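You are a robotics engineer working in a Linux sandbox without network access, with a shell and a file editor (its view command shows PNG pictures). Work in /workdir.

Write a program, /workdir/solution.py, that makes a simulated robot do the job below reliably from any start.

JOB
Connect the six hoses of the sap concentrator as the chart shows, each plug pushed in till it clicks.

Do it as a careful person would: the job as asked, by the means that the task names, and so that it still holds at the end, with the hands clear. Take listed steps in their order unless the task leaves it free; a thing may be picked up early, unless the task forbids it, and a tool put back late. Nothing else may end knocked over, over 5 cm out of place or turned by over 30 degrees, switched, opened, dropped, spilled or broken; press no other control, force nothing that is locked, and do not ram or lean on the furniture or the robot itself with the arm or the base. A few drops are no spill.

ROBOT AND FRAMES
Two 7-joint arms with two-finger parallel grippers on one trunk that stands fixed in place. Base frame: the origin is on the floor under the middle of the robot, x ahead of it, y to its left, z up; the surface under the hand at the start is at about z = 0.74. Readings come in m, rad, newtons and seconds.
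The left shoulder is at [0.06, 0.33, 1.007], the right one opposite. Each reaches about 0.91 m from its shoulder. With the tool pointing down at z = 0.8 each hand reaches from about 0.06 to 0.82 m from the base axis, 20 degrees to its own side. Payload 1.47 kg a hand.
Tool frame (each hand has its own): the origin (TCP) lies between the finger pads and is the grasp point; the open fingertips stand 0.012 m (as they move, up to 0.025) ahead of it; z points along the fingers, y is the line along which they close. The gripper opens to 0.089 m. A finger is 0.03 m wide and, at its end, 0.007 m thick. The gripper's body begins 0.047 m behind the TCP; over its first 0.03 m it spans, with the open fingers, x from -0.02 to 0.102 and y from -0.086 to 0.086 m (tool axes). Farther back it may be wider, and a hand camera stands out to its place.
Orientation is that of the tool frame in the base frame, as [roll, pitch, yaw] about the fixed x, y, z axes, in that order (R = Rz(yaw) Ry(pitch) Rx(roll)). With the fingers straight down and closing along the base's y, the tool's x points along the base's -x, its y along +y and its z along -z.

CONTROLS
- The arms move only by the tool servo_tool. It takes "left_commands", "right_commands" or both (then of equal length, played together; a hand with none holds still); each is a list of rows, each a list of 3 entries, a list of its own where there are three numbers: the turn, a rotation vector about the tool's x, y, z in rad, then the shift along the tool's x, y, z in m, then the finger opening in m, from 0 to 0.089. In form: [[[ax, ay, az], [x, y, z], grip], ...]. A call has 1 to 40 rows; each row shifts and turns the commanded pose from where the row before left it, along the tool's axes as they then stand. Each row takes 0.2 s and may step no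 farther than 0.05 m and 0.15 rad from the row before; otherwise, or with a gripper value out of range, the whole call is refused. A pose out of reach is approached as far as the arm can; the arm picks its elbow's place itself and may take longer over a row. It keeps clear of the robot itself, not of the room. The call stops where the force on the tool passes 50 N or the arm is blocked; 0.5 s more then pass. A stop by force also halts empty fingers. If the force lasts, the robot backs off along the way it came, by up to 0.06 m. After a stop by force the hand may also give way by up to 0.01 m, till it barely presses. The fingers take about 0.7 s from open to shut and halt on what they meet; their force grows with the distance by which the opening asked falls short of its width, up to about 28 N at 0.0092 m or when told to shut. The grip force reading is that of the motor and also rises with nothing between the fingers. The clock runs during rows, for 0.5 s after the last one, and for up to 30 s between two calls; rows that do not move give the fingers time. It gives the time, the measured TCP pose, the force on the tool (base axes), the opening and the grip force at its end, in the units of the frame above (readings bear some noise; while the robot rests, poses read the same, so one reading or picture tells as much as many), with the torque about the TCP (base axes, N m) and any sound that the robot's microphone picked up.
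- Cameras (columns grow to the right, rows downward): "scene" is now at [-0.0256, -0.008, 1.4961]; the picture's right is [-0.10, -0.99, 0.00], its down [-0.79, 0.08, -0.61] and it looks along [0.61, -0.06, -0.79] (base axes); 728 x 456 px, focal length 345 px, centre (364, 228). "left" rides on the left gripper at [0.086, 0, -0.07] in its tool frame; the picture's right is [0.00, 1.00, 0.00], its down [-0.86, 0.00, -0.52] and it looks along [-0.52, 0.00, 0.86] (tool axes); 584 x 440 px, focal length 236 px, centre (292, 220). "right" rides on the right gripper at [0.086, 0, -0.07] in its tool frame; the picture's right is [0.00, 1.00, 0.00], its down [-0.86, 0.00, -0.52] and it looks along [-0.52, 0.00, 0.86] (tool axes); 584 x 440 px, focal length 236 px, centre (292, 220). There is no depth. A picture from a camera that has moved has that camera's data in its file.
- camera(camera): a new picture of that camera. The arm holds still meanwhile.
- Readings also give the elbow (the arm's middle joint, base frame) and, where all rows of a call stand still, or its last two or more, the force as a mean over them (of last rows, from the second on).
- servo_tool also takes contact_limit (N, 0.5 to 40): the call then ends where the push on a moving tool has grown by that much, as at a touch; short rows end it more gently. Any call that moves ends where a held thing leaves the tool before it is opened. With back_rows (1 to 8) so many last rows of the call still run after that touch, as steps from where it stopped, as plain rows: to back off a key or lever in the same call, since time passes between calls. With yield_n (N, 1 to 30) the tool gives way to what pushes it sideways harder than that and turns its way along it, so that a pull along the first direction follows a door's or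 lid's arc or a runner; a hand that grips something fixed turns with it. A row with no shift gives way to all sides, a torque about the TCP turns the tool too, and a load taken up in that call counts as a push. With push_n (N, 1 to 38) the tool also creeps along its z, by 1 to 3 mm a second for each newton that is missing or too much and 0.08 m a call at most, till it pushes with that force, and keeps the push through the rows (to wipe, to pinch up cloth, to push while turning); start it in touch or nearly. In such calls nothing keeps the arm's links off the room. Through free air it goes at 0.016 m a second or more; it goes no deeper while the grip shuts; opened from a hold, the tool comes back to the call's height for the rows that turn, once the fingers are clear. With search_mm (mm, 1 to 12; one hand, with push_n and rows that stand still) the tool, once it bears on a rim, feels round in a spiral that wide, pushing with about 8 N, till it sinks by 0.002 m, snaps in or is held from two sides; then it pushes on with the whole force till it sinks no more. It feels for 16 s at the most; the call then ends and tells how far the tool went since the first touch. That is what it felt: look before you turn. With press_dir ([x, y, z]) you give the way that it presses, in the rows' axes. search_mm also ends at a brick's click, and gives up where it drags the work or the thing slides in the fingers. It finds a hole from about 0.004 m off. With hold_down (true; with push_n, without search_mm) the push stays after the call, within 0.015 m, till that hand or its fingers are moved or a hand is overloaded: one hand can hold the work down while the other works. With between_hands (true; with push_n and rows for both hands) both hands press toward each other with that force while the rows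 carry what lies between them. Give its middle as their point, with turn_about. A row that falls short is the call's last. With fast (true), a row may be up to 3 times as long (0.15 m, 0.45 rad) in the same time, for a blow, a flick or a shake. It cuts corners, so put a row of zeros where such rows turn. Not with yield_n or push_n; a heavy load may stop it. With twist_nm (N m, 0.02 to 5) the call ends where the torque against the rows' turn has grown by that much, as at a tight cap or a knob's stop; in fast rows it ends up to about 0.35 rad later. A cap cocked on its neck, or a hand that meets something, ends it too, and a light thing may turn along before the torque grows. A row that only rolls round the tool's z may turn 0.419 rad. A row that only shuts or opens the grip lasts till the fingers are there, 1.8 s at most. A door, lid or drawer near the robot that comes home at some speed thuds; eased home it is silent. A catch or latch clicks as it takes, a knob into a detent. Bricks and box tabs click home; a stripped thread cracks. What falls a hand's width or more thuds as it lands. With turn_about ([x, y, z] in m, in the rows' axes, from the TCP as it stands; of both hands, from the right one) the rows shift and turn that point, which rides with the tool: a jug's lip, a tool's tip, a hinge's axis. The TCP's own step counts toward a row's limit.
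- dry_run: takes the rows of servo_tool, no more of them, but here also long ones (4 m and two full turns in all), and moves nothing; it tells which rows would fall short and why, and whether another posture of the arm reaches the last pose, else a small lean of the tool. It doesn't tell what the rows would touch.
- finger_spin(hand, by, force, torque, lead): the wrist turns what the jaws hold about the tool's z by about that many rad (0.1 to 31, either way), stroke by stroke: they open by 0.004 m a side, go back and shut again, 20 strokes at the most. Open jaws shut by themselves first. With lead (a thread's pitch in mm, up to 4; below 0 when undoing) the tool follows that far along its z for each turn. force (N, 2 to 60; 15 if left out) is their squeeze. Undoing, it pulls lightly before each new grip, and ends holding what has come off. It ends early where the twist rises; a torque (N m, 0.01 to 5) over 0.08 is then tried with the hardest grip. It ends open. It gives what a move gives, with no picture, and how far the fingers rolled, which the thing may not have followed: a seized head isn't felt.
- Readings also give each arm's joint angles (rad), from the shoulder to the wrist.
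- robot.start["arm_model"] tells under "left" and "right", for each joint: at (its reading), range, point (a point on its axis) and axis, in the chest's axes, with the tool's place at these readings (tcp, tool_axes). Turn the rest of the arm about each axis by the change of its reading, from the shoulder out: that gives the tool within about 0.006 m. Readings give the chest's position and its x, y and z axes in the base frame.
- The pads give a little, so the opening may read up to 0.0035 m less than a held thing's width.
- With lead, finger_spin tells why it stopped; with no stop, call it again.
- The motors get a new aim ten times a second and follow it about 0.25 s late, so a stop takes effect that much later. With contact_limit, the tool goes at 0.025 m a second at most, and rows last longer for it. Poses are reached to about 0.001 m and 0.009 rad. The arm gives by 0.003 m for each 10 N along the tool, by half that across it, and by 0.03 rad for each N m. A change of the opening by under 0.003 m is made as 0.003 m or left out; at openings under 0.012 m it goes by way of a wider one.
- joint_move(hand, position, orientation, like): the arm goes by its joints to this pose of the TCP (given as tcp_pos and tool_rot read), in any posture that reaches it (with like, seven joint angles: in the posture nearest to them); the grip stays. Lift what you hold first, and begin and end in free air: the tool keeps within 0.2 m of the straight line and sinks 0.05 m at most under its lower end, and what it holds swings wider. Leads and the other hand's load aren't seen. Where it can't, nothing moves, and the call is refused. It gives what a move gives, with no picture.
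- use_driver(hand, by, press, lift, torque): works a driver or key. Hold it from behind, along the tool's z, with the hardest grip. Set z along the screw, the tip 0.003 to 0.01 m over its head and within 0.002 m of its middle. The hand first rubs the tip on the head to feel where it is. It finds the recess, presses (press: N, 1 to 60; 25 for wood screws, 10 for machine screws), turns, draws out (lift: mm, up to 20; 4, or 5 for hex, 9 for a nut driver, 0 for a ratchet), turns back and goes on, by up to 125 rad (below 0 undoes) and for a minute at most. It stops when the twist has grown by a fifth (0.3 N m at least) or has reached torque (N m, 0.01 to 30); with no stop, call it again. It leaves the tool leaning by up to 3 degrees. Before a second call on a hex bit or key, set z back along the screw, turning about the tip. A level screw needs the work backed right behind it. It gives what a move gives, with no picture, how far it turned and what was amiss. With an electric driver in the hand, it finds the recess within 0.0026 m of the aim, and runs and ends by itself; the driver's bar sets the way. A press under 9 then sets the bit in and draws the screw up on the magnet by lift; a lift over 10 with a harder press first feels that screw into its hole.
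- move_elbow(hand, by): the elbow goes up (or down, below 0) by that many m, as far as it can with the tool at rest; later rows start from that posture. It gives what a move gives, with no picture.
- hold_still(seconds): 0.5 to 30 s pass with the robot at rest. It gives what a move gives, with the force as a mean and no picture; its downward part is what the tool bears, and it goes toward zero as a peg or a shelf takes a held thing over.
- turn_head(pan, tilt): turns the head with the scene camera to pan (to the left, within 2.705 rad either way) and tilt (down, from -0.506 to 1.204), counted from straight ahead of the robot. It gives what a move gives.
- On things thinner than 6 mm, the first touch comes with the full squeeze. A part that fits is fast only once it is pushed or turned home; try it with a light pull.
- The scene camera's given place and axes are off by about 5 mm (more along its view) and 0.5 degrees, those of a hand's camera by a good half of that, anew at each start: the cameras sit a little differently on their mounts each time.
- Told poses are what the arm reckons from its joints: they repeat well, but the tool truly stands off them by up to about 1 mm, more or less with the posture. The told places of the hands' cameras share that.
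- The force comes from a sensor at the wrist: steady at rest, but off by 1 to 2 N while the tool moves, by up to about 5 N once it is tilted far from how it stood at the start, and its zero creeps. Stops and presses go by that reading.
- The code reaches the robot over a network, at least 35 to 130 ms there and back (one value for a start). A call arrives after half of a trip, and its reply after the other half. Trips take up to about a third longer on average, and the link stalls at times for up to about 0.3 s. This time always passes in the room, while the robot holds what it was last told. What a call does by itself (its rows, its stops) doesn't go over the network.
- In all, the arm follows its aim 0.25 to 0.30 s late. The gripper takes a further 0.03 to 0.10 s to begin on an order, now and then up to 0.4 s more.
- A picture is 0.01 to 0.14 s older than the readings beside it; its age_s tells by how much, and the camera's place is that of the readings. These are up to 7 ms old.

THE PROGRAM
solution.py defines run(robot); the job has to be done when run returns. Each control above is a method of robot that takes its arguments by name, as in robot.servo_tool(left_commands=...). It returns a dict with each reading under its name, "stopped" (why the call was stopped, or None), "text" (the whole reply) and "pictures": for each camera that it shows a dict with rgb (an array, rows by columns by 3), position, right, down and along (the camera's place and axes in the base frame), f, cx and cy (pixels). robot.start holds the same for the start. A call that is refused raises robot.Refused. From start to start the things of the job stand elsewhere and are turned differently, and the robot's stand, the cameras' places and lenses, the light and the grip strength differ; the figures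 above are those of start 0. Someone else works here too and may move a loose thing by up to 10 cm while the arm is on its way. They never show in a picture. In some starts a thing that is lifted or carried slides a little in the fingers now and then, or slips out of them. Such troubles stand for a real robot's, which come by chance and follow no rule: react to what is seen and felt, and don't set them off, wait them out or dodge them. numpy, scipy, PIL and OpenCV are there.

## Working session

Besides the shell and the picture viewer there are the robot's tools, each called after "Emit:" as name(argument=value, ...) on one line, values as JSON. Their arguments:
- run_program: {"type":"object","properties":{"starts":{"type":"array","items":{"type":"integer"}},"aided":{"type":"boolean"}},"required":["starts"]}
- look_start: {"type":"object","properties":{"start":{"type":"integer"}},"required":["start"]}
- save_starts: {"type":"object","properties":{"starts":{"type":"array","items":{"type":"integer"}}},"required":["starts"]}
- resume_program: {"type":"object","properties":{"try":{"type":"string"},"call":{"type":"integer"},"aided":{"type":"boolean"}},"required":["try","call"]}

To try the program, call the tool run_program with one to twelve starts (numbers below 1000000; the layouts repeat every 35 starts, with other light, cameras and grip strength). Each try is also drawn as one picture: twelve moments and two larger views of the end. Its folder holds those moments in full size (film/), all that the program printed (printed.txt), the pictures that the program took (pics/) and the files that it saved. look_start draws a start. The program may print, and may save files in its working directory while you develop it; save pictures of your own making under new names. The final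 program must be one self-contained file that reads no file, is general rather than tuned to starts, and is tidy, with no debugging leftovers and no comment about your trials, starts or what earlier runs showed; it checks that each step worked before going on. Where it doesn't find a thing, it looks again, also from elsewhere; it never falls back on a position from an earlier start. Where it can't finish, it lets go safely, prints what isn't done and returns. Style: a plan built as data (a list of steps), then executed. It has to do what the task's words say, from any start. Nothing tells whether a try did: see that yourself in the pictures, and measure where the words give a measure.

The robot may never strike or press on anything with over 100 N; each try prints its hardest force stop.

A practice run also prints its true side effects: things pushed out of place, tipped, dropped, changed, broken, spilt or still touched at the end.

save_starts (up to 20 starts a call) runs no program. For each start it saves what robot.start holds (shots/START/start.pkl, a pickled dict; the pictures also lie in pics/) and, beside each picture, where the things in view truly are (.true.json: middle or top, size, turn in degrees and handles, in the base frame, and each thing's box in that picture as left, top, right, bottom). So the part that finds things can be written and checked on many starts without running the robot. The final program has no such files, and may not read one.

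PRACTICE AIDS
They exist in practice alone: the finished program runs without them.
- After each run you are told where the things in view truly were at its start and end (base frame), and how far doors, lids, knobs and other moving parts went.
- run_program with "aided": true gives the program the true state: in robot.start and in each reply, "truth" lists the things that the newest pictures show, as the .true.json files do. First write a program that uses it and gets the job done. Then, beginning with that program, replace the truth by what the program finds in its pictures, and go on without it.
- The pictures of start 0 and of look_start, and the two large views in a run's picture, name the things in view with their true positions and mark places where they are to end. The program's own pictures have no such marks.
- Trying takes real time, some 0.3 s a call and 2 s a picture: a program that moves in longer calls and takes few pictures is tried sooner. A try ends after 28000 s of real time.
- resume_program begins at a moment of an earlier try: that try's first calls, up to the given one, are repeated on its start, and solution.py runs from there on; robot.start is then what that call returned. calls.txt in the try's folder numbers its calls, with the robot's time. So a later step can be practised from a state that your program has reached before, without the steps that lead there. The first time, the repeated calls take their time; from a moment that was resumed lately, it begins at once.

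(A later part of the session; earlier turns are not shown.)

Emit:
run_program(starts=[1,4,9,16,31,33,6,12,17,26,34,0], aided=true)

```text
start 1: the program ran to its end; ended at 81 s after 36 calls; force stops 0; side effects: none; picture: runs/011_start1/film.png
truly, at the start (base frame, m): green hose middle [0.542, -0.002, 0.744]; green hose plug middle [0.564, 0.185, 0.747], turned -5.0 degrees; green hose plug middle [0.521, -0.189, 0.747], turned -6.0 degrees; red hose middle [0.539, -0.63, 0.744]; red hose plug middle [0.556, -0.443, 0.747], turned -7.0 degrees; red hose plug middle [0.536, -0.818, 0.747], turned 4.0 degrees; black hose middle [0.421, -0.083, 0.744]; black hose plug middle [0.417, 0.106, 0.747], turned 2.0 degrees; black hose plug middle [0.425, -0.271, 0.747], turned 2.0 degrees; blue hose middle [0.437, -0.533, 0.744]; blue hose plug middle [0.451, -0.346, 0.747], turned 0.0 degrees; blue hose plug middle [0.401, -0.716, 0.747], turned -16.0 degrees; orange hose middle [0.593, -0.157, 0.744]; orange hose plug middle [0.617, 0.03, 0.747], turned -5.0 degrees; orange hose plug middle [0.569, -0.344, 0.747], turned -5.0 degrees; yellow hose middle [0.486, -0.559, 0.744]
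truly, at the end (base frame, m): green hose middle [0.542, -0.002, 0.744]; green hose plug middle [0.564, 0.185, 0.747], turned -5.0 degrees; green hose plug middle [0.521, -0.189, 0.747], turned -6.0 degrees; red hose middle [0.539, -0.63, 0.744]; red hose plug middle [0.556, -0.443, 0.747], turned -7.0 degrees; red hose plug middle [0.536, -0.818, 0.747], turned 4.0 degrees; black hose middle [0.421, -0.083, 0.744]; black hose plug middle [0.417, 0.106, 0.747], turned 2.0 degrees; black hose plug middle [0.425, -0.271, 0.747], turned 2.0 degrees; blue hose middle [0.437, -0.533, 0.744]; blue hose plug middle [0.451, -0.346, 0.747], turned 0.0 degrees; blue hose plug middle [0.401, -0.716, 0.747], turned -16.0 degrees; orange hose middle [0.593, -0.157, 0.744]; orange hose plug middle [0.617, 0.03, 0.747], turned -5.0 degrees; orange hose plug middle [0.569, -0.344, 0.747], turned -5.0 degrees; yellow hose middle [0.486, -0.559, 0.744]
k2 t 49.2 wall 47 ('left', [-0.1, -1.4, 0.3, 5.6, 0.4, -0.4], [0.0961, 0.191, 1.2678], [1.628, 0.386, -0.997, 2.299, 0.319, 0.744, -1.14]) ('right', [-0.8, 0.8, -0.3, -2.7, -0.0, 0.4], [0.024, -0.257, 1.293], [-1.033, -0.454, 0.117, 2.234, 0.052, 1.358, 1.73])
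green hose plug None
look1 t 53.2 wall 50 ('left', [-1.1, -0.3, 0.2, 5.9, 0.4, -1.6], [0.178, 0.187, 1.2389], [1.121, 0.565, -1.007, 2.0, 0.436, 0.874, -1.784]) ('right', [-0.7, 0.9, -0.3, -2.7, -0.0, 0.4], [0.024, -0.257, 1.293], [-1.033, -0.454, 0.117, 2.234, 0.052, 1.358, 1.73])
None
look2 t 55.0 wall 52 ('left', [-0.9, -1.2, 1.0, 6.9, 0.4, -1.6], [0.1769, 0.1539, 1.2169], [1.182, 0.668, -0.913, 1.951, 0.515, 0.848, -1.667]) ('right', [-0.8, 0.8, -0.3, -2.7, -0.0, 0.4], [0.024, -0.257, 1.293], [-1.033, -0.454, 0.117, 2.234, 0.052, 1.358, 1.73])
None
park t 60.3 wall 57 ('left', [-2.8, -0.5, -0.7, 5.6, -4.0, 1.6], [-0.1169, 0.487, 1.1881], [0.553, -1.025, -0.89, 2.171, -0.731, 1.719, -0.639]) ('right', [-0.6, 1.0, -0.3, -2.7, -0.0, 0.4], [0.024, -0.257, 1.293], [-1.033, -0.454, 0.117, 2.234, 0.052, 1.358, 1.73])
green hose plug None
look1 t 68.8 wall 63 ('left', [-2.5, -1.0, -0.9, 3.6, -4.0, 1.6], [-0.1169, 0.487, 1.1881], [0.553, -1.023, -0.89, 2.171, -0.731, 1.719, -0.639]) ('right', [0.7, 0.3, -0.0, -2.0, -3.6, -1.6], [0.1671, -0.323, 1.285], [-0.075, 0.197, 0.297, 2.201, -0.255, 0.815, -1.058])
None
look2 t 70.6 wall 65 ('left', [-2.6, -0.9, -0.9, 5.6, -4.0, 1.6], [-0.1169, 0.487, 1.1881], [0.553, -1.023, -0.888, 2.171, -0.731, 1.719, -0.639]) ('right', [0.5, 0.6, 0.8, -2.0, -3.6, -3.6], [0.2139, -0.3101, 1.2608], [0.007, 0.382, 0.375, 2.086, -0.363, 0.799, -0.827])
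black hose plug None
look1 t 74.4 wall 69 ('left', [-2.5, -0.9, -0.9, 3.6, -4.0, 1.6], [-0.1169, 0.487, 1.1881], [0.553, -1.023, -0.89, 2.171, -0.731, 1.719, -0.639]) ('right', [-0.1, 0.2, -0.3, -4.1, -3.6, 0.6], [0.077, -0.3221, 1.304], [-0.166, -0.12, 0.209, 2.59, -0.176, 0.681, -1.41])
None
look2 t 76.4 wall 71 ('left', [-2.6, -0.9, -0.9, 5.6, -4.0, 1.6], [-0.1169, 0.487, 1.1881], [0.553, -1.023, -0.89, 2.171, -0.731, 1.719, -0.639]) ('right', [0.1, 0.8, 0.7, -4.1, -1.6, 1.6], [0.1181, -0.318, 1.299], [-0.072, 0.024, 0.319, 2.566, -0.253, 0.597, -1.127])
None
park t 80.8 wall 75 ('left', [-2.5, -1.0, -0.9, 3.6, -4.0, 1.6], [-0.1169, 0.487, 1.1881], [0.553, -1.023, -0.89, 2.171, -0.731, 1.719, -0.639]) ('right', [-0.8, 0.4, -0.3, 0.2, -5.0, -1.6], [-0.0229, -0.2979, 1.2909], [-0.539, -0.469, -0.283, 2.231, -0.122, 1.367, -1.271])

start 4: the program ran to its end; ended at 79 s after 36 calls; force stops 0; side effects: none; picture: runs/011_start4/film.png
truly, at the start (base frame, m): green hose middle [0.605, 0.128, 0.745]; green hose plug middle [0.599, 0.316, 0.747], turned -92.0 degrees; green hose plug middle [0.614, -0.061, 0.747], turned 95.0 degrees; red hose middle [0.547, -0.144, 0.745]; red hose plug middle [0.618, 0.03, 0.747], turned -111.0 degrees; red hose plug middle [0.483, -0.323, 0.747], turned -7.0 degrees; black hose middle [0.411, 0.146, 0.744]; black hose plug middle [0.467, 0.326, 0.747], turned -16.0 degrees; black hose plug middle [0.355, -0.034, 0.747], turned -16.0 degrees; blue hose middle [0.393, -0.288, 0.744]; blue hose plug middle [0.396, -0.1, 0.747], turned 1.0 degrees; blue hose plug middle [0.391, -0.477, 0.747], turned 1.0 degrees; orange hose middle [0.631, 0.342, 0.744]; orange hose plug middle [0.696, 0.519, 0.747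], turned -18.0 degrees; orange hose plug middle [0.566, 0.165, 0.747], turned -18.0 degrees; yellow hose middle [0.565, -0.132, 0.747]
truly, at the end (base frame, m): green hose middle [0.605, 0.128, 0.745]; green hose plug middle [0.599, 0.316, 0.747], turned -92.0 degrees; green hose plug middle [0.614, -0.061, 0.747], turned 95.0 degrees; red hose middle [0.547, -0.144, 0.745]; red hose plug middle [0.618, 0.03, 0.747], turned -111.0 degrees; red hose plug middle [0.483, -0.323, 0.747], turned -7.0 degrees; black hose middle [0.411, 0.146, 0.744]; black hose plug middle [0.467, 0.326, 0.747], turned -16.0 degrees; black hose plug middle [0.355, -0.034, 0.747], turned -16.0 degrees; blue hose middle [0.393, -0.288, 0.744]; blue hose plug middle [0.396, -0.1, 0.747], turned 1.0 degrees; blue hose plug middle [0.391, -0.477, 0.747], turned 1.0 degrees; orange hose middle [0.631, 0.342, 0.744]; orange hose plug middle [0.696, 0.519, 0.747], turned -18.0 degrees; orange hose plug middle [0.566, 0.165, 0.747], turned -18.0 degrees; yellow hose middle [0.565, -0.132, 0.747]
88, 1.375, 2.628])
None
look2 t 39.2 wall 41 ('left', [-1.1, -0.4, 0.9, 5.4, -3.6, 0.6], [0.1379, 0.3509, 1.2932], [2.375, -0.124, -2.302, 2.503, -0.429, 0.565, -1.435]) ('right', [-1.0, 0.9, -0.5, 2.4, 2.0, 1.6], [-0.038, -0.313, 1.288], [-0.38, -0.497, -0.401, 2.231, -0.19, 1.375, 2.627])
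blue hose plug None
look1 t 44.6 wall 46 ('left', [-0.1, 0.3, 1.1, 0.8, 2.4, 1.6], [0.061, 0.138, 1.234], [1.81, 0.6, -1.066, 1.97, 0.496, 1.025, -1.084]) ('right', [-0.9, 1.1, -0.5, 2.4, 2.0, 1.6], [-0.038, -0.313, 1.288], [-0.38, -0.497, -0.401, 2.231, -0.188, 1.375, 2.627])
None
look2 t 46.5 wall 49 ('left', [0.1, -0.2, 1.2, -1.2, 2.4, 1.6], [0.077, 0.0909, 1.1839], [1.674, 0.817, -0.902, 1.696, 0.6, 1.08, -1.012]) ('right', [-0.9, 0.9, -0.5, 2.4, 2.0, 1.6], [-0.038, -0.313, 1.288], [-0.38, -0.497, -0.401, 2.231, -0.188, 1.375, 2.627])
None
park t 53.0 wall 55 ('left', [-1.9, -0.6, 1.0, 2.3, 2.0, -1.6], [-0.0969, 0.5551, 1.122], [0.817, -1.286, -0.859, 2.126, -0.908, 1.969, 0.272]) ('right', [-0.8, 1.1, -0.5, 2.4, 2.0, 1.6], [-0.038, -0.313, 1.288], [-0.38, -0.497, -0.401, 2.231, -0.188, 1.375, 2.627])
black hose plug None
look1 t 62.7 wall 63 ('left', [-1.9, -0.6, 0.9, 0.3, 2.0, -1.6], [-0.0969, 0.5551, 1.122], [0.817, -1.286, -0.859, 2.128, -0.908, 1.969, 0.271]) ('right', [0.9, 0.5, -0.6, -4.2, 0.4, -0.6], [0.09, -0.309, 1.302], [1.037, -0.058, -0.3, 2.494, -0.119, 0.829, -0.442])
None
look2 t 64.5 wall 65 ('left', [-2.0, -0.5, 0.9, 0.3, 2.0, -1.6], [-0.0969, 0.5551, 1.122], [0.815, -1.286, -0.859, 2.128, -0.908, 1.969, 0.271]) ('right', [0.9, 0.6, -0.5, -4.2, 0.4, -0.6], [0.125, -0.2258, 1.2779], [1.15, 0.253, -0.326, 2.258, 0.031, 0.771, -0.461])
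blue hose plug None
look1 t 71.7 wall 71 ('left', [-2.0, -0.6, 0.9, 0.3, 2.0, -1.6], [-0.0969, 0.5551, 1.122], [0.815, -1.286, -0.859, 2.128, -0.908, 1.969, 0.269]) ('right', [1.2, 0.5, -0.3, -3.2, 1.4, 1.6], [0.116, -0.277, 1.2948], [0.895, 0.086, -0.209, 2.379, 0.225, 0.599, 2.096])
None
look2 t 73.5 wall 73 ('left', [-1.9, -0.7, 0.9, 0.3, 2.0, -1.6], [-0.0969, 0.5551, 1.122], [0.815, -1.286, -0.859, 2.128, -0.908, 1.969, 0.271]) ('right', [0.7, 0.4, 0.0, -1.2, 3.4, 0.6], [0.1171, -0.2909, 1.2969], [0.799, 0.058, -0.255, 2.56, 0.304, 0.468, 1.866])
None
park t 78.7 wall 77 ('left', [-1.9, -0.7, 0.9, 0.3, 2.0, -1.6], [-0.0969, 0.5551, 1.122], [0.815, -1.286, -0.859, 2.128, -0.908, 1.967, 0.269]) ('right', [0.3, 0.3, -1.5, 1.4, -2.0, -0.4], [-0.0811, -0.375, 1.265], [0.075, -0.642, -0.717, 2.213, -0.407, 1.454, 2.559])

start 9: the program ran to its end; ended at 73 s after 35 calls; force stops 0; side effects: none; picture: runs/011_start9/film.png
truly, at the start (base frame, m): green hose middle [0.654, 0.316, 0.746]; green hose plug middle [0.735, 0.485, 0.747], turned 114.0 degrees; green hose plug middle [0.577, 0.146, 0.747], turned -23.0 degrees; red hose middle [0.552, -0.293, 0.744]; red hose plug middle [0.571, -0.106, 0.747], turned -4.0 degrees; red hose plug middle [0.533, -0.481, 0.747], turned -4.0 degrees; black hose middle [0.564, 0.174, 0.744]; black hose plug middle [0.553, 0.363, 0.747], turned 4.0 degrees; black hose plug middle [0.575, -0.014, 0.747], turned 4.0 degrees; blue hose middle [0.377, -0.315, 0.744]; blue hose plug middle [0.378, -0.127, 0.747], turned 1.0 degrees; blue hose plug middle [0.376, -0.504, 0.747], turned 1.0 degrees; orange hose middle [0.632, 0.286, 0.744]; orange hose plug middle [0.647, 0.475, 0.747], turned 3.0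 degrees; orange hose plug middle [0.62, 0.097, 0.747], turned -1.0 degrees; yellow hose middle [0.49, -0.181, 0.744]
truly, at the end (base frame, m): green hose middle [0.654, 0.316, 0.746]; green hose plug middle [0.735, 0.485, 0.747], turned 114.0 degrees; green hose plug middle [0.577, 0.146, 0.747], turned -23.0 degrees; red hose middle [0.552, -0.293, 0.744]; red hose plug middle [0.571, -0.106, 0.747], turned -4.0 degrees; red hose plug middle [0.533, -0.481, 0.747], turned -4.0 degrees; black hose middle [0.564, 0.174, 0.744]; black hose plug middle [0.553, 0.363, 0.747], turned 4.0 degrees; black hose plug middle [0.575, -0.014, 0.747], turned 4.0 degrees; blue hose middle [0.377, -0.315, 0.744]; blue hose plug middle [0.378, -0.127, 0.747], turned 1.0 degrees; blue hose plug middle [0.376, -0.504, 0.747], turned 1.0 degrees; orange hose middle [0.632, 0.286, 0.744]; orange hose plug middle [0.647, 0.475, 0.747], turned 3.0 degrees; orange hose plug middle [0.62, 0.097, 0.747], turned -1.0 degrees; yellow hose middle [0.49, -0.181, 0.744]
one
look2 t 38.8 wall 41 ('left', [-0.7, -0.0, 1.2, 3.7, -3.6, 3.6], [0.2092, 0.4428, 1.239], [2.262, -0.562, -2.189, 2.082, -0.789, 0.895, -0.949]) ('right', [-1.5, 0.3, 0.8, -0.6, 3.0, -3.6], [-0.0832, -0.375, 1.2639], [0.072, -0.653, -0.712, 2.213, -0.412, 1.459, 2.848])
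blue hose plug None
look1 t 44.6 wall 46 ('left', [0.7, -0.9, 1.5, 5.1, -3.6, -1.6], [0.0559, 0.1339, 1.2311], [1.826, 0.613, -1.03, 1.929, 0.499, 1.038, -1.007]) ('right', [-1.3, 0.5, 0.8, -0.6, 1.0, -3.6], [-0.0832, -0.375, 1.2639], [0.072, -0.651, -0.71, 2.213, -0.412, 1.459, 2.848])
None
look2 t 46.4 wall 48 ('left', [1.2, -0.2, 2.2, 7.1, -1.6, -1.6], [0.0741, 0.0868, 1.1782], [1.679, 0.838, -0.874, 1.634, 0.597, 1.105, -0.934]) ('right', [-1.3, 0.3, 0.8, -0.6, 3.0, -3.6], [-0.0832, -0.375, 1.2639], [0.07, -0.653, -0.71, 2.213, -0.412, 1.457, 2.848])
None
park t 52.9 wall 54 ('left', [-1.9, 0.5, 0.4, 4.0, 7.0, 5.6], [-0.094, 0.5601, 1.1161], [0.84, -1.309, -0.857, 2.117, -0.918, 1.993, 0.349]) ('right', [-1.3, 0.5, 0.8, -0.6, 1.0, -3.6], [-0.0831, -0.3739, 1.2641], [0.07, -0.651, -0.71, 2.213, -0.412, 1.459, 2.848])
blue hose plug None
look1 t 58.1 wall 58 ('left', [-1.5, 0.0, 0.4, 2.0, 5.0, 3.6], [-0.094, 0.5601, 1.1161], [0.84, -1.309, -0.857, 2.119, -0.918, 1.991, 0.349]) ('right', [0.6, 0.5, 0.2, -2.9, -1.6, 1.6], [0.0999, -0.2999, 1.3009], [1.042, -0.01, -0.377, 2.492, 0.188, 0.583, 2.093])
None
look2 t 59.9 wall 61 ('left', [-1.4, -0.1, 0.4, 2.0, 5.0, 3.6], [-0.094, 0.5601, 1.1161], [0.84, -1.309, -0.857, 2.119, -0.918, 1.991, 0.349]) ('right', [0.4, 0.6, 0.1, -6.9, -1.6, 3.6], [0.101, -0.3113, 1.3011], [0.948, -0.026, -0.447, 2.658, 0.251, 0.456, 1.861])
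blue hose plug None
look1 t 67.8 wall 67 ('left', [-1.4, -0.1, 0.3, 2.0, 5.0, 3.6], [-0.094, 0.5601, 1.1161], [0.84, -1.309, -0.857, 2.119, -0.918, 1.991, 0.349]) ('right', [-1.6, 0.8, 0.1, -5.5, -5.6, -0.4], [-0.0459, -0.5989, 1.077], [1.016, -1.365, -1.379, 2.438, -1.419, 1.58, -1.232])
None
look2 t 69.6 wall 69 ('left', [-1.6, 0.0, 0.4, 2.0, 5.0, 3.6], [-0.094, 0.5601, 1.1161], [0.838, -1.309, -0.857, 2.119, -0.918, 1.991, 0.349]) ('right', [-1.6, 0.8, 0.2, -7.5, 3.4, 0.6], [-0.0199, -0.6091, 1.074], [1.11, -1.36, -1.461, 2.587, -1.487, 1.525, -0.995])
None
park t 73.0 wall 72 ('left', [-1.4, -0.2, 0.4, 1.0, 5.0, 3.6], [-0.094, 0.5601, 1.1161], [0.838, -1.307, -0.857, 2.119, -0.918, 1.991, 0.349]) ('right', [-1.9, 0.5, 1.0, -8.5, -0.0, -0.4], [-0.0921, -0.564, 1.1109], [0.852, -1.328, -0.846, 2.122, -0.93, 2.007, -1.065])

start 16: the program ran to its end; ended at 85 s after 37 calls; force stops 0; side effects: none; picture: runs/011_start16/film.png
truly, at the start (base frame, m): green hose middle [0.426, 0.157, 0.747]; green hose plug middle [0.36, 0.324, 0.747], turned -51.0 degrees; green hose plug middle [0.436, -0.029, 0.747], turned -3.0 degrees; red hose middle [0.639, -0.369, 0.744]; red hose plug middle [0.625, -0.181, 0.747], turned 6.0 degrees; red hose plug middle [0.654, -0.557, 0.747], turned 6.0 degrees; black hose middle [0.46, 0.228, 0.747]; black hose plug middle [0.49, 0.41, 0.747], turned -18.0 degrees; black hose plug middle [0.501, 0.053, 0.747], turned -61.0 degrees; blue hose middle [0.534, -0.392, 0.744]; blue hose plug middle [0.553, -0.204, 0.747], turned -4.0 degrees; blue hose plug middle [0.514, -0.579, 0.747], turned -5.0 degrees; orange hose middle [0.567, 0.156, 0.744]; orange hose plug middle [0.545, 0.344, 0.747], turned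 9.0 degrees; orange hose plug middle [0.589, -0.031, 0.747], turned 9.0 degrees; yellow hose middle [0.518, -0.301, 0.744]
truly, at the end (base frame, m): green hose middle [0.426, 0.157, 0.747]; green hose plug middle [0.36, 0.324, 0.747], turned -51.0 degrees; green hose plug middle [0.436, -0.029, 0.747], turned -3.0 degrees; red hose middle [0.639, -0.369, 0.744]; red hose plug middle [0.625, -0.181, 0.747], turned 6.0 degrees; red hose plug middle [0.654, -0.557, 0.747], turned 6.0 degrees; black hose middle [0.46, 0.228, 0.747]; black hose plug middle [0.49, 0.41, 0.747], turned -18.0 degrees; black hose plug middle [0.501, 0.053, 0.747], turned -61.0 degrees; blue hose middle [0.534, -0.392, 0.744]; blue hose plug middle [0.553, -0.204, 0.747], turned -4.0 degrees; blue hose plug middle [0.514, -0.579, 0.747], turned -5.0 degrees; orange hose middle [0.567, 0.156, 0.744]; orange hose plug middle [0.545, 0.344, 0.747], turned 9.0 degrees; orange hose plug middle [0.589, -0.031, 0.747], turned 9.0 degrees; yellow hose middle [0.518, -0.301, 0.744]
k2 t 49.9 wall 52 ('left', [-1.2, -0.8, -0.5, 4.2, -1.6, 1.6], [0.154, 0.3749, 1.2861], [2.398, -0.199, -2.519, 2.4, -0.457, 0.588, -1.48]) ('right', [-0.7, 0.6, -0.4, 1.2, -2.0, 0.6], [-0.021, -0.2969, 1.291], [-0.55, -0.468, -0.269, 2.231, -0.124, 1.367, 2.285])
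green hose plug None
look1 t 54.0 wall 56 ('left', [-1.2, -1.2, -0.3, 4.4, -1.6, 0.6], [0.0019, 0.238, 1.2839], [2.435, 0.499, -2.48, 2.841, 0.241, 0.759, -1.485]) ('right', [-0.6, 0.8, -0.4, 1.2, -2.0, 0.6], [-0.021, -0.296, 1.2911], [-0.55, -0.468, -0.269, 2.231, -0.124, 1.367, 2.285])
None
look2 t 55.8 wall 58 ('left', [-0.4, -1.5, -0.2, 4.4, -0.6, 1.6], [0.057, 0.2688, 1.2979], [2.381, 0.255, -2.192, 2.766, 0.155, 0.606, -1.155]) ('right', [-0.6, 0.7, -0.4, 1.2, -2.0, 0.6], [-0.021, -0.296, 1.2911], [-0.55, -0.468, -0.269, 2.232, -0.124, 1.367, 2.285])
None
park t 60.2 wall 63 ('left', [-2.6, -1.3, -1.0, 5.1, -3.0, -1.6], [0.0701, 0.225, 1.2848], [1.689, 0.517, -2.7, 2.238, 0.218, 1.381, -1.342]) ('right', [-0.5, 0.8, -0.4, 1.2, -2.0, 0.6], [-0.021, -0.296, 1.2911], [-0.55, -0.468, -0.269, 2.231, -0.124, 1.367, 2.285])
black hose plug None
look1 t 70.6 wall 71 ('left', [-2.6, -1.3, -1.0, 3.1, -2.0, -1.6], [0.0701, 0.225, 1.2848], [1.688, 0.517, -2.7, 2.238, 0.218, 1.381, -1.344]) ('right', [-0.8, 0.6, 0.2, 2.1, -3.6, -1.6], [0.2089, -0.228, 1.2439], [0.569, 0.475, 0.101, 1.778, -0.208, 0.96, -1.018])
None
look2 t 72.4 wall 74 ('left', [-2.8, -1.2, -1.0, 3.1, -2.0, -1.6], [0.0701, 0.225, 1.2848], [1.688, 0.517, -2.7, 2.238, 0.218, 1.381, -1.344]) ('right', [-0.9, 0.6, 0.6, 0.1, -3.6, -1.6], [0.228, -0.187, 1.2072], [0.677, 0.656, 0.124, 1.607, -0.232, 0.967, -0.883])
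blue hose plug None
look1 t 78.8 wall 79 ('left', [-2.4, -1.2, -1.0, 3.1, -2.0, -1.6], [0.0701, 0.225, 1.2848], [1.688, 0.517, -2.698, 2.238, 0.218, 1.381, -1.344]) ('right', [-1.3, 1.2, -1.6, 1.8, -4.6, 0.6], [0.2141, -0.3761, 1.2578], [-0.147, 0.407, -0.457, 1.979, 0.082, 0.735, -2.091])
None
look2 t 80.7 wall 82 ('left', [-2.5, -1.1, -1.0, 3.1, -2.0, -1.6], [0.0701, 0.225, 1.2848], [1.688, 0.517, -2.698, 2.238, 0.218, 1.381, -1.344]) ('right', [-1.3, 1.4, -0.5, 1.8, -1.6, -6.6], [0.2168, -0.355, 1.259], [-0.021, 0.396, -0.422, 2.117, 0.045, 0.625, -1.913])
None
park t 84.5 wall 85 ('left', [-2.3, -1.3, -1.0, 3.1, -2.0, -1.6], [0.0701, 0.225, 1.2848], [1.688, 0.517, -2.698, 2.238, 0.218, 1.381, -1.344]) ('right', [-1.1, 0.9, -1.7, -0.8, 2.0, -3.6], [-0.058, -0.339, 1.2801], [-0.161, -0.55, -0.562, 2.227, -0.288, 1.405, -1.655])

start 31: the program ran to its end; ended at 69 s after 34 calls; force stops 0; side effects: none; picture: runs/011_start31/film.png
truly, at the start (base frame, m): green hose middle [0.51, 0.042, 0.744]; green hose plug middle [0.483, 0.229, 0.747], turned 9.0 degrees; green hose plug middle [0.537, -0.145, 0.747], turned 9.0 degrees; red hose middle [0.487, -0.355, 0.744]; red hose plug middle [0.489, -0.167, 0.747], turned 1.0 degrees; red hose plug middle [0.486, -0.544, 0.747], turned 1.0 degrees; black hose middle [0.352, 0.1, 0.744]; black hose plug middle [0.372, 0.288, 0.747], turned -5.0 degrees; black hose plug middle [0.333, -0.087, 0.747], turned -5.0 degrees; blue hose middle [0.36, -0.352, 0.744]; blue hose plug middle [0.368, -0.164, 0.747], turned -1.0 degrees; blue hose plug middle [0.353, -0.54, 0.747], turned -1.0 degrees; orange hose middle [0.614, 0.104, 0.744]; orange hose plug middle [0.632, 0.292, 0.747], turned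 -3.0 degrees; orange hose plug middle [0.597, -0.083, 0.747], turned -3.0 degrees; yellow hose middle [0.536, -0.407, 0.744]
truly, at the end (base frame, m): green hose middle [0.51, 0.042, 0.744]; green hose plug middle [0.483, 0.229, 0.747], turned 9.0 degrees; green hose plug middle [0.537, -0.145, 0.747], turned 9.0 degrees; red hose middle [0.487, -0.355, 0.744]; red hose plug middle [0.489, -0.167, 0.747], turned 1.0 degrees; red hose plug middle [0.486, -0.544, 0.747], turned 1.0 degrees; black hose middle [0.352, 0.1, 0.744]; black hose plug middle [0.372, 0.288, 0.747], turned -5.0 degrees; black hose plug middle [0.333, -0.087, 0.747], turned -5.0 degrees; blue hose middle [0.36, -0.352, 0.744]; blue hose plug middle [0.368, -0.164, 0.747], turned -1.0 degrees; blue hose plug middle [0.353, -0.54, 0.747], turned -1.0 degrees; orange hose middle [0.614, 0.104, 0.744]; orange hose plug middle [0.632, 0.292, 0.747], turned -3.0 degrees; orange hose plug middle [0.597, -0.083, 0.747], turned -3.0 degrees; yellow hose middle [0.536, -0.407, 0.744]
7])
None
look2 t 36.7 wall 39 ('left', [-0.3, -0.3, 0.4, 4.5, 0.4, 0.6], [0.1371, 0.226, 1.275], [0.922, 0.271, 0.031, 2.272, 0.175, 0.497, 2.276]) ('right', [-0.4, 0.9, -0.7, 3.0, 2.0, -0.4], [-0.096, -0.4011, 1.2511], [0.209, -0.726, -0.789, 2.206, -0.492, 1.503, 2.697])
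black hose plug None
look1 t 44.4 wall 45 ('left', [-1.8, 1.1, -0.5, 2.8, -3.6, -0.4], [0.0281, 0.4321, 1.285], [0.869, -0.45, -0.915, 2.728, -0.696, 0.819, -1.155]) ('right', [-0.5, 0.9, -0.7, 3.0, 2.0, -0.4], [-0.096, -0.4011, 1.2511], [0.209, -0.726, -0.789, 2.206, -0.492, 1.503, 2.695])
None
look2 t 46.1 wall 48 ('left', [-0.8, 0.5, -0.5, 2.8, -1.6, 1.6], [0.08, 0.375, 1.3001], [1.056, -0.216, -0.864, 2.754, -0.539, 0.616, -1.012]) ('right', [-0.6, 0.8, -0.7, 3.0, 2.0, -0.4], [-0.096, -0.4011, 1.2511], [0.208, -0.726, -0.789, 2.206, -0.492, 1.503, 2.695])
None
park t 50.2 wall 52 ('left', [-2.4, 0.6, -1.2, 3.4, -5.0, 1.6], [-0.1139, 0.46, 1.21], [0.454, -0.923, -0.881, 2.18, -0.658, 1.639, -0.84]) ('right', [-0.5, 0.9, -0.7, 3.0, 2.0, -0.4], [-0.096, -0.4011, 1.2511], [0.208, -0.726, -0.787, 2.206, -0.492, 1.503, 2.695])
blue hose plug None
look1 t 54.8 wall 56 ('left', [-1.9, 0.5, -1.1, 1.4, -5.0, 2.6], [-0.114, 0.4601, 1.211], [0.454, -0.922, -0.881, 2.18, -0.66, 1.639, -0.84]) ('right', [0.6, 1.5, 0.5, 0.3, 1.4, -1.6], [0.0901, -0.3331, 1.303], [1.192, -0.119, -0.597, 2.595, 0.086, 0.56, 2.136])
None
look2 t 56.5 wall 59 ('left', [-2.0, 0.6, -1.0, 1.4, -5.0, 2.6], [-0.114, 0.4601, 1.211], [0.454, -0.922, -0.881, 2.18, -0.66, 1.639, -0.84]) ('right', [-0.1, 0.6, -0.3, -1.7, 3.4, -1.6], [0.0898, -0.3459, 1.3027], [1.089, -0.136, -0.698, 2.756, 0.099, 0.431, 1.918])
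red hose plug None
look1 t 64.2 wall 65 ('left', [-1.9, 0.6, -1.0, 1.4, -5.0, 2.6], [-0.114, 0.4601, 1.211], [0.454, -0.922, -0.881, 2.18, -0.66, 1.639, -0.84]) ('right', [0.1, -0.0, -0.9, 1.5, 0.4, 0.6], [0.0631, -0.6071, 1.1162], [1.391, -1.19, -1.574, 2.026, -1.363, 1.438, -1.3])
None
look2 t 65.9 wall 67 ('left', [-2.0, 0.8, -1.0, 1.4, -5.0, 2.6], [-0.114, 0.4601, 1.211], [0.454, -0.922, -0.881, 2.18, -0.66, 1.639, -0.84]) ('right', [-0.2, 0.4, -0.7, -0.5, 0.4, 1.6], [0.082, -0.6082, 1.1101], [1.461, -1.201, -1.625, 2.176, -1.417, 1.382, -1.089])
None
park t 69.4 wall 70 ('left', [-2.0, 0.6, -1.0, 1.4, -5.0, 2.6], [-0.114, 0.4601, 1.211], [0.454, -0.922, -0.881, 2.18, -0.658, 1.639, -0.84]) ('right', [-1.0, 0.2, -0.4, -2.4, -2.0, 3.6], [-0.1018, -0.5491, 1.1281], [0.787, -1.264, -0.867, 2.136, -0.894, 1.934, -1.087])

start 33: the program ran to its end; ended at 69 s after 34 calls; force stops 0; side effects: none; picture: runs/011_start33/film.png
truly, at the start (base frame, m): green hose middle [0.397, 0.215, 0.744]; green hose plug middle [0.419, 0.402, 0.747], turned -6.0 degrees; green hose plug middle [0.375, 0.028, 0.747], turned -6.0 degrees; red hose middle [0.457, -0.353, 0.744]; red hose plug middle [0.439, -0.165, 0.747], turned 8.0 degrees; red hose plug middle [0.476, -0.541, 0.747], turned 7.0 degrees; black hose middle [0.324, 0.201, 0.744]; black hose plug middle [0.359, 0.386, 0.747], turned -10.0 degrees; black hose plug middle [0.288, 0.016, 0.747], turned -10.0 degrees; blue hose middle [0.368, -0.263, 0.744]; blue hose plug middle [0.438, -0.088, 0.747], turned -24.0 degrees; blue hose plug middle [0.299, -0.439, 0.747], turned -22.0 degrees; orange hose middle [0.532, 0.114, 0.744]; orange hose plug middle [0.547, 0.302, 0.747], turned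 -2.0 degrees; orange hose plug middle [0.519, -0.074, 0.747], turned -2.0 degrees; yellow hose middle [0.389, -0.333, 0.746]
truly, at the end (base frame, m): green hose middle [0.397, 0.215, 0.744]; green hose plug middle [0.419, 0.402, 0.747], turned -6.0 degrees; green hose plug middle [0.375, 0.028, 0.747], turned -6.0 degrees; red hose middle [0.457, -0.353, 0.744]; red hose plug middle [0.439, -0.165, 0.747], turned 8.0 degrees; red hose plug middle [0.476, -0.541, 0.747], turned 7.0 degrees; black hose middle [0.324, 0.201, 0.744]; black hose plug middle [0.359, 0.386, 0.747], turned -10.0 degrees; black hose plug middle [0.288, 0.016, 0.747], turned -10.0 degrees; blue hose middle [0.368, -0.263, 0.744]; blue hose plug middle [0.438, -0.088, 0.747], turned -24.0 degrees; blue hose plug middle [0.299, -0.439, 0.747], turned -22.0 degrees; orange hose middle [0.532, 0.114, 0.744]; orange hose plug middle [0.547, 0.302, 0.747], turned -2.0 degrees; orange hose plug middle [0.519, -0.074, 0.747], turned -2.0 degrees; yellow hose middle [0.389, -0.333, 0.746]
ne
look2 t 32.3 wall 35 ('left', [0.0, -0.8, 0.4, 0.4, -1.6, 1.6], [0.0909, 0.292, 1.3011], [1.005, -0.01, -0.112, 2.649, 0.251, 0.424, 2.046]) ('right', [-0.3, 0.1, 0.2, -2.0, 4.0, -1.6], [-0.074, -0.3601, 1.2709], [-0.014, -0.609, -0.66, 2.218, -0.361, 1.431, 2.691])
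blue hose plug None
look1 t 40.1 wall 41 ('left', [-0.6, -0.4, 0.2, 1.3, 3.4, 0.6], [0.1652, 0.2, 1.2532], [0.949, 0.421, -0.194, 1.874, -0.068, 0.909, -1.138]) ('right', [-0.3, 0.2, 0.2, -2.0, 4.0, -1.6], [-0.074, -0.3601, 1.2709], [-0.016, -0.609, -0.66, 2.218, -0.361, 1.431, 2.691])
None
look2 t 41.9 wall 43 ('left', [-0.3, -0.4, 0.7, 3.3, 3.4, -0.4], [0.1749, 0.158, 1.2211], [1.018, 0.593, -0.138, 1.717, -0.059, 0.908, -1.009]) ('right', [-0.4, 0.1, 0.2, -2.0, 4.0, -1.6], [-0.074, -0.3601, 1.2709], [-0.016, -0.609, -0.66, 2.218, -0.361, 1.431, 2.691])
None
park t 47.9 wall 48 ('left', [-2.3, -0.9, 0.7, 1.0, 3.0, 0.6], [-0.1032, 0.42, 1.2392], [0.297, -0.787, -0.824, 2.196, -0.55, 1.552, -0.546]) ('right', [-0.3, 0.1, 0.2, -2.0, 4.0, -1.6], [-0.074, -0.3601, 1.2709], [-0.016, -0.609, -0.66, 2.218, -0.361, 1.431, 2.691])
red hose plug None
look1 t 53.1 wall 52 ('left', [-2.2, -1.2, 0.9, 1.0, 3.0, -1.6], [-0.1039, 0.4199, 1.239], [0.295, -0.789, -0.822, 2.197, -0.552, 1.552, -0.545]) ('right', [0.3, 0.7, 0.3, -1.7, 1.4, 1.6], [0.119, -0.2871, 1.296], [0.906, 0.075, -0.394, 2.384, 0.264, 0.649, 1.782])
None
look2 t 54.7 wall 54 ('left', [-2.0, -1.3, 0.9, 1.0, 3.0, -1.6], [-0.1039, 0.4199, 1.239], [0.295, -0.789, -0.822, 2.197, -0.552, 1.552, -0.545]) ('right', [-0.1, 0.4, 0.2, -1.7, 1.4, 1.6], [0.1319, -0.2898, 1.2928], [0.785, 0.11, -0.443, 2.485, 0.358, 0.55, 1.517])
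green hose plug None
look1 t 61.9 wall 60 ('left', [-2.1, -1.3, 0.9, 1.0, 3.0, -1.6], [-0.1039, 0.4199, 1.239], [0.295, -0.789, -0.822, 2.197, -0.552, 1.552, -0.545]) ('right', [-0.3, 1.0, 0.2, -1.7, 3.4, -0.6], [0.1129, -0.258, 1.2909], [1.133, 0.133, -0.335, 2.272, -0.058, 0.857, -0.614])
None
look2 t 63.5 wall 62 ('left', [-2.1, -1.2, 0.9, 1.0, 3.0, -1.6], [-0.1039, 0.4199, 1.239], [0.295, -0.789, -0.822, 2.197, -0.552, 1.552, -0.545]) ('right', [0.0, 0.7, -0.7, -1.7, 3.4, -0.6], [0.1401, -0.189, 1.2572], [1.136, 0.403, -0.255, 2.032, 0.031, 0.841, -0.579])
None
park t 69.1 wall 67 ('left', [-2.0, -1.3, 0.9, 1.0, 3.0, -1.6], [-0.1039, 0.4199, 1.239], [0.295, -0.789, -0.822, 2.197, -0.55, 1.552, -0.545]) ('right', [-1.1, 0.7, 1.2, -2.0, -2.0, -3.6], [-0.11, -0.442, 1.2238], [0.389, -0.86, -0.859, 2.183, -0.609, 1.6, 0.023])

start 6: the program ran to its end; ended at 79 s after 36 calls; force stops 0; side effects: none; picture: runs/011_start6/film.png
truly, at the start (base frame, m): green hose middle [0.445, 0.481, 0.749]; green hose plug middle [0.362, 0.651, 0.747], turned -155.0 degrees; green hose plug middle [0.533, 0.315, 0.747], turned 25.0 degrees; red hose middle [0.516, 0.004, 0.744]; red hose plug middle [0.505, 0.192, 0.747], turned 5.0 degrees; red hose plug middle [0.528, -0.184, 0.747], turned 5.0 degrees; black hose middle [0.31, 0.332, 0.744]; black hose plug middle [0.266, 0.515, 0.747], turned 15.0 degrees; black hose plug middle [0.354, 0.148, 0.747], turned 15.0 degrees; blue hose middle [0.438, -0.208, 0.744]; blue hose plug middle [0.37, -0.032, 0.747], turned 23.0 degrees; blue hose plug middle [0.506, -0.383, 0.747], turned 23.0 degrees; orange hose middle [0.506, 0.272, 0.744]; orange hose plug middle [0.453, 0.453, 0.747], turned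 23.0 degrees; orange hose plug middle [0.561, 0.092, 0.747], turned 25.0 degrees; yellow hose middle [0.566, -0.182, 0.744]
truly, at the end (base frame, m): green hose middle [0.445, 0.481, 0.749]; green hose plug middle [0.362, 0.651, 0.747], turned -155.0 degrees; green hose plug middle [0.533, 0.315, 0.747], turned 25.0 degrees; red hose middle [0.516, 0.004, 0.744]; red hose plug middle [0.505, 0.192, 0.747], turned 5.0 degrees; red hose plug middle [0.528, -0.184, 0.747], turned 5.0 degrees; black hose middle [0.31, 0.332, 0.744]; black hose plug middle [0.266, 0.515, 0.747], turned 15.0 degrees; black hose plug middle [0.354, 0.148, 0.747], turned 15.0 degrees; blue hose middle [0.438, -0.208, 0.744]; blue hose plug middle [0.37, -0.032, 0.747], turned 23.0 degrees; blue hose plug middle [0.506, -0.383, 0.747], turned 23.0 degrees; orange hose middle [0.506, 0.272, 0.744]; orange hose plug middle [0.453, 0.453, 0.747], turned 23.0 degrees; orange hose plug middle [0.561, 0.092, 0.747], turned 25.0 degrees; yellow hose middle [0.566, -0.182, 0.744]
t 39.9 wall 38 ('left', [0.5, 0.1, -1.1, -0.5, 0.4, 0.4], [0.0541, 0.292, 1.3019], [-0.208, -0.176, 0.757, 2.78, 0.532, 0.443, 1.874]) ('right', [-0.4, 0.5, 0.1, 1.3, -0.0, 3.6], [-0.0842, -0.379, 1.2631], [0.098, -0.656, -0.73, 2.208, -0.419, 1.466, 2.824])
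blue hose plug None
look1 t 47.4 wall 44 ('left', [0.6, -0.4, -1.2, 5.1, 1.4, -0.4], [0.1351, 0.2821, 1.291], [0.206, 0.143, 0.632, 2.285, -0.173, 0.881, -0.239]) ('right', [-0.5, 0.4, 0.1, 1.3, -0.0, 3.6], [-0.0842, -0.379, 1.2631], [0.096, -0.656, -0.73, 2.208, -0.419, 1.466, 2.824])
None
look2 t 49.0 wall 46 ('left', [1.2, -0.2, -1.0, 5.1, 1.4, 1.6], [0.2149, 0.2449, 1.2461], [0.333, 0.482, 0.597, 1.995, -0.387, 0.916, -0.04]) ('right', [-0.5, 0.3, 0.2, 1.3, -0.0, 3.6], [-0.0842, -0.379, 1.2631], [0.096, -0.656, -0.73, 2.208, -0.419, 1.466, 2.824])
None
park t 54.7 wall 51 ('left', [-1.4, -0.4, -1.4, 4.2, 5.0, 5.6], [-0.022, 0.2992, 1.2909], [-0.532, -0.466, -0.288, 2.231, -0.126, 1.368, -0.202]) ('right', [-0.5, 0.4, 0.2, 1.3, -0.0, 3.6], [-0.0842, -0.379, 1.2631], [0.096, -0.656, -0.73, 2.208, -0.419, 1.466, 2.824])
black hose plug None
look1 t 65.1 wall 60 ('left', [-1.1, -0.7, -1.2, 2.2, 3.0, 3.6], [-0.023, 0.2991, 1.2909], [-0.532, -0.468, -0.286, 2.231, -0.127, 1.368, -0.202]) ('right', [-0.1, 0.5, -0.3, 2.5, 0.4, -1.6], [0.087, -0.156, 1.2471], [1.614, 0.489, -0.719, 1.911, 0.257, 0.962, -1.026])
None
look2 t 66.9 wall 62 ('left', [-1.1, -0.6, -1.3, 2.2, 3.0, 3.6], [-0.023, 0.2991, 1.2909], [-0.532, -0.468, -0.286, 2.231, -0.127, 1.368, -0.202]) ('right', [-0.4, 0.5, -0.2, 2.5, -1.6, -1.6], [0.0909, -0.1051, 1.199], [1.569, 0.719, -0.616, 1.656, 0.354, 1.004, -0.962])
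red hose plug None
look1 t 72.0 wall 66 ('left', [-1.1, -0.6, -1.3, 2.2, 3.0, 3.6], [-0.023, 0.2991, 1.2909], [-0.532, -0.468, -0.286, 2.231, -0.127, 1.368, -0.202]) ('right', [-0.5, 0.4, -0.5, 2.5, 0.4, 1.6], [0.1561, -0.2279, 1.2689], [1.119, 0.367, -0.932, 2.161, 0.218, 0.787, -1.576])
None
look2 t 73.6 wall 68 ('left', [-1.1, -0.5, -1.3, 2.2, 3.0, 3.6], [-0.023, 0.2991, 1.2909], [-0.532, -0.468, -0.286, 2.231, -0.127, 1.368, -0.202]) ('right', [-0.5, 0.2, -0.3, 1.5, 0.4, 1.6], [0.1649, -0.187, 1.246], [1.155, 0.506, -0.812, 2.094, 0.333, 0.757, -1.485])
None
park t 78.5 wall 72 ('left', [-1.0, -0.7, -1.3, 2.2, 3.0, 3.6], [-0.023, 0.2991, 1.2909], [-0.532, -0.468, -0.286, 2.231, -0.127, 1.368, -0.202]) ('right', [-0.9, -0.4, 0.3, 3.5, -0.0, 0.4], [-0.114, -0.476, 1.199], [0.517, -0.972, -0.888, 2.168, -0.702, 1.686, -0.604])

start 12: the program ran to its end; ended at 88 s after 37 calls; force stops 0; side effects: none; picture: runs/011_start12/film.png
truly, at the start (base frame, m): green hose middle [0.301, 0.049, 0.744]; green hose plug middle [0.335, 0.233, 0.747], turned -5.0 degrees; green hose plug middle [0.267, -0.135, 0.747], turned -5.0 degrees; red hose middle [0.439, -0.296, 0.746]; red hose plug middle [0.401, -0.114, 0.747], turned 7.0 degrees; red hose plug middle [0.513, -0.469, 0.747], turned 3.0 degrees; black hose middle [0.285, 0.124, 0.747]; black hose plug middle [0.285, 0.312, 0.747], turned -1.0 degrees; black hose plug middle [0.321, -0.059, 0.747], turned -70.0 degrees; blue hose middle [0.303, -0.318, 0.744]; blue hose plug middle [0.319, -0.13, 0.747], turned -3.0 degrees; blue hose plug middle [0.289, -0.506, 0.747], turned -3.0 degrees; orange hose middle [0.471, 0.189, 0.744]; orange hose plug middle [0.506, 0.374, 0.747],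 turned -8.0 degrees; orange hose plug middle [0.436, 0.004, 0.747], turned -8.0 degrees; yellow hose middle [0.433, -0.405, 0.744]
truly, at the end (base frame, m): green hose middle [0.301, 0.049, 0.744]; green hose plug middle [0.335, 0.233, 0.747], turned -5.0 degrees; green hose plug middle [0.267, -0.135, 0.747], turned -5.0 degrees; red hose middle [0.439, -0.296, 0.746]; red hose plug middle [0.401, -0.114, 0.747], turned 7.0 degrees; red hose plug middle [0.513, -0.469, 0.747], turned 3.0 degrees; black hose middle [0.285, 0.124, 0.747]; black hose plug middle [0.285, 0.312, 0.747], turned -1.0 degrees; black hose plug middle [0.321, -0.059, 0.747], turned -70.0 degrees; blue hose middle [0.303, -0.318, 0.744]; blue hose plug middle [0.319, -0.13, 0.747], turned -3.0 degrees; blue hose plug middle [0.289, -0.506, 0.747], turned -3.0 degrees; orange hose middle [0.471, 0.189, 0.744]; orange hose plug middle [0.506, 0.374, 0.747], turned -8.0 degrees; orange hose plug middle [0.436, 0.004, 0.747], turned -8.0 degrees; yellow hose middle [0.433, -0.405, 0.744]
45])
None
look2 t 49.9 wall 46 ('left', [0.7, 0.7, 0.6, 4.0, 1.4, -1.6], [0.2932, 0.2291, 1.1618], [0.239, 0.916, 0.967, 1.576, -0.815, 1.241, 0.052]) ('right', [-1.5, 0.3, -0.1, 1.2, 4.0, -3.6], [0.0071, -0.2689, 1.293], [-0.871, -0.454, -0.016, 2.238, -0.007, 1.353, 2.145])
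blue hose plug None
look1 t 53.5 wall 50 ('left', [0.1, -0.1, 0.4, 2.7, -1.6, -1.6], [0.2559, 0.294, 1.228], [-0.07, 0.656, 1.227, 2.028, -0.768, 1.145, -0.106]) ('right', [-1.4, 0.4, -0.1, 1.2, 4.0, -1.6], [0.0071, -0.2689, 1.293], [-0.871, -0.452, -0.016, 2.238, -0.007, 1.353, 2.145])
None
look2 t 55.3 wall 52 ('left', [0.1, 0.4, 0.8, 4.7, 1.4, -1.6], [0.279, 0.2223, 1.177], [0.271, 0.864, 1.045, 1.749, -0.862, 1.199, -0.021]) ('right', [-1.5, 0.3, -0.1, 1.2, 4.0, -3.6], [0.0071, -0.2689, 1.293], [-0.871, -0.454, -0.016, 2.238, -0.007, 1.353, 2.145])
None
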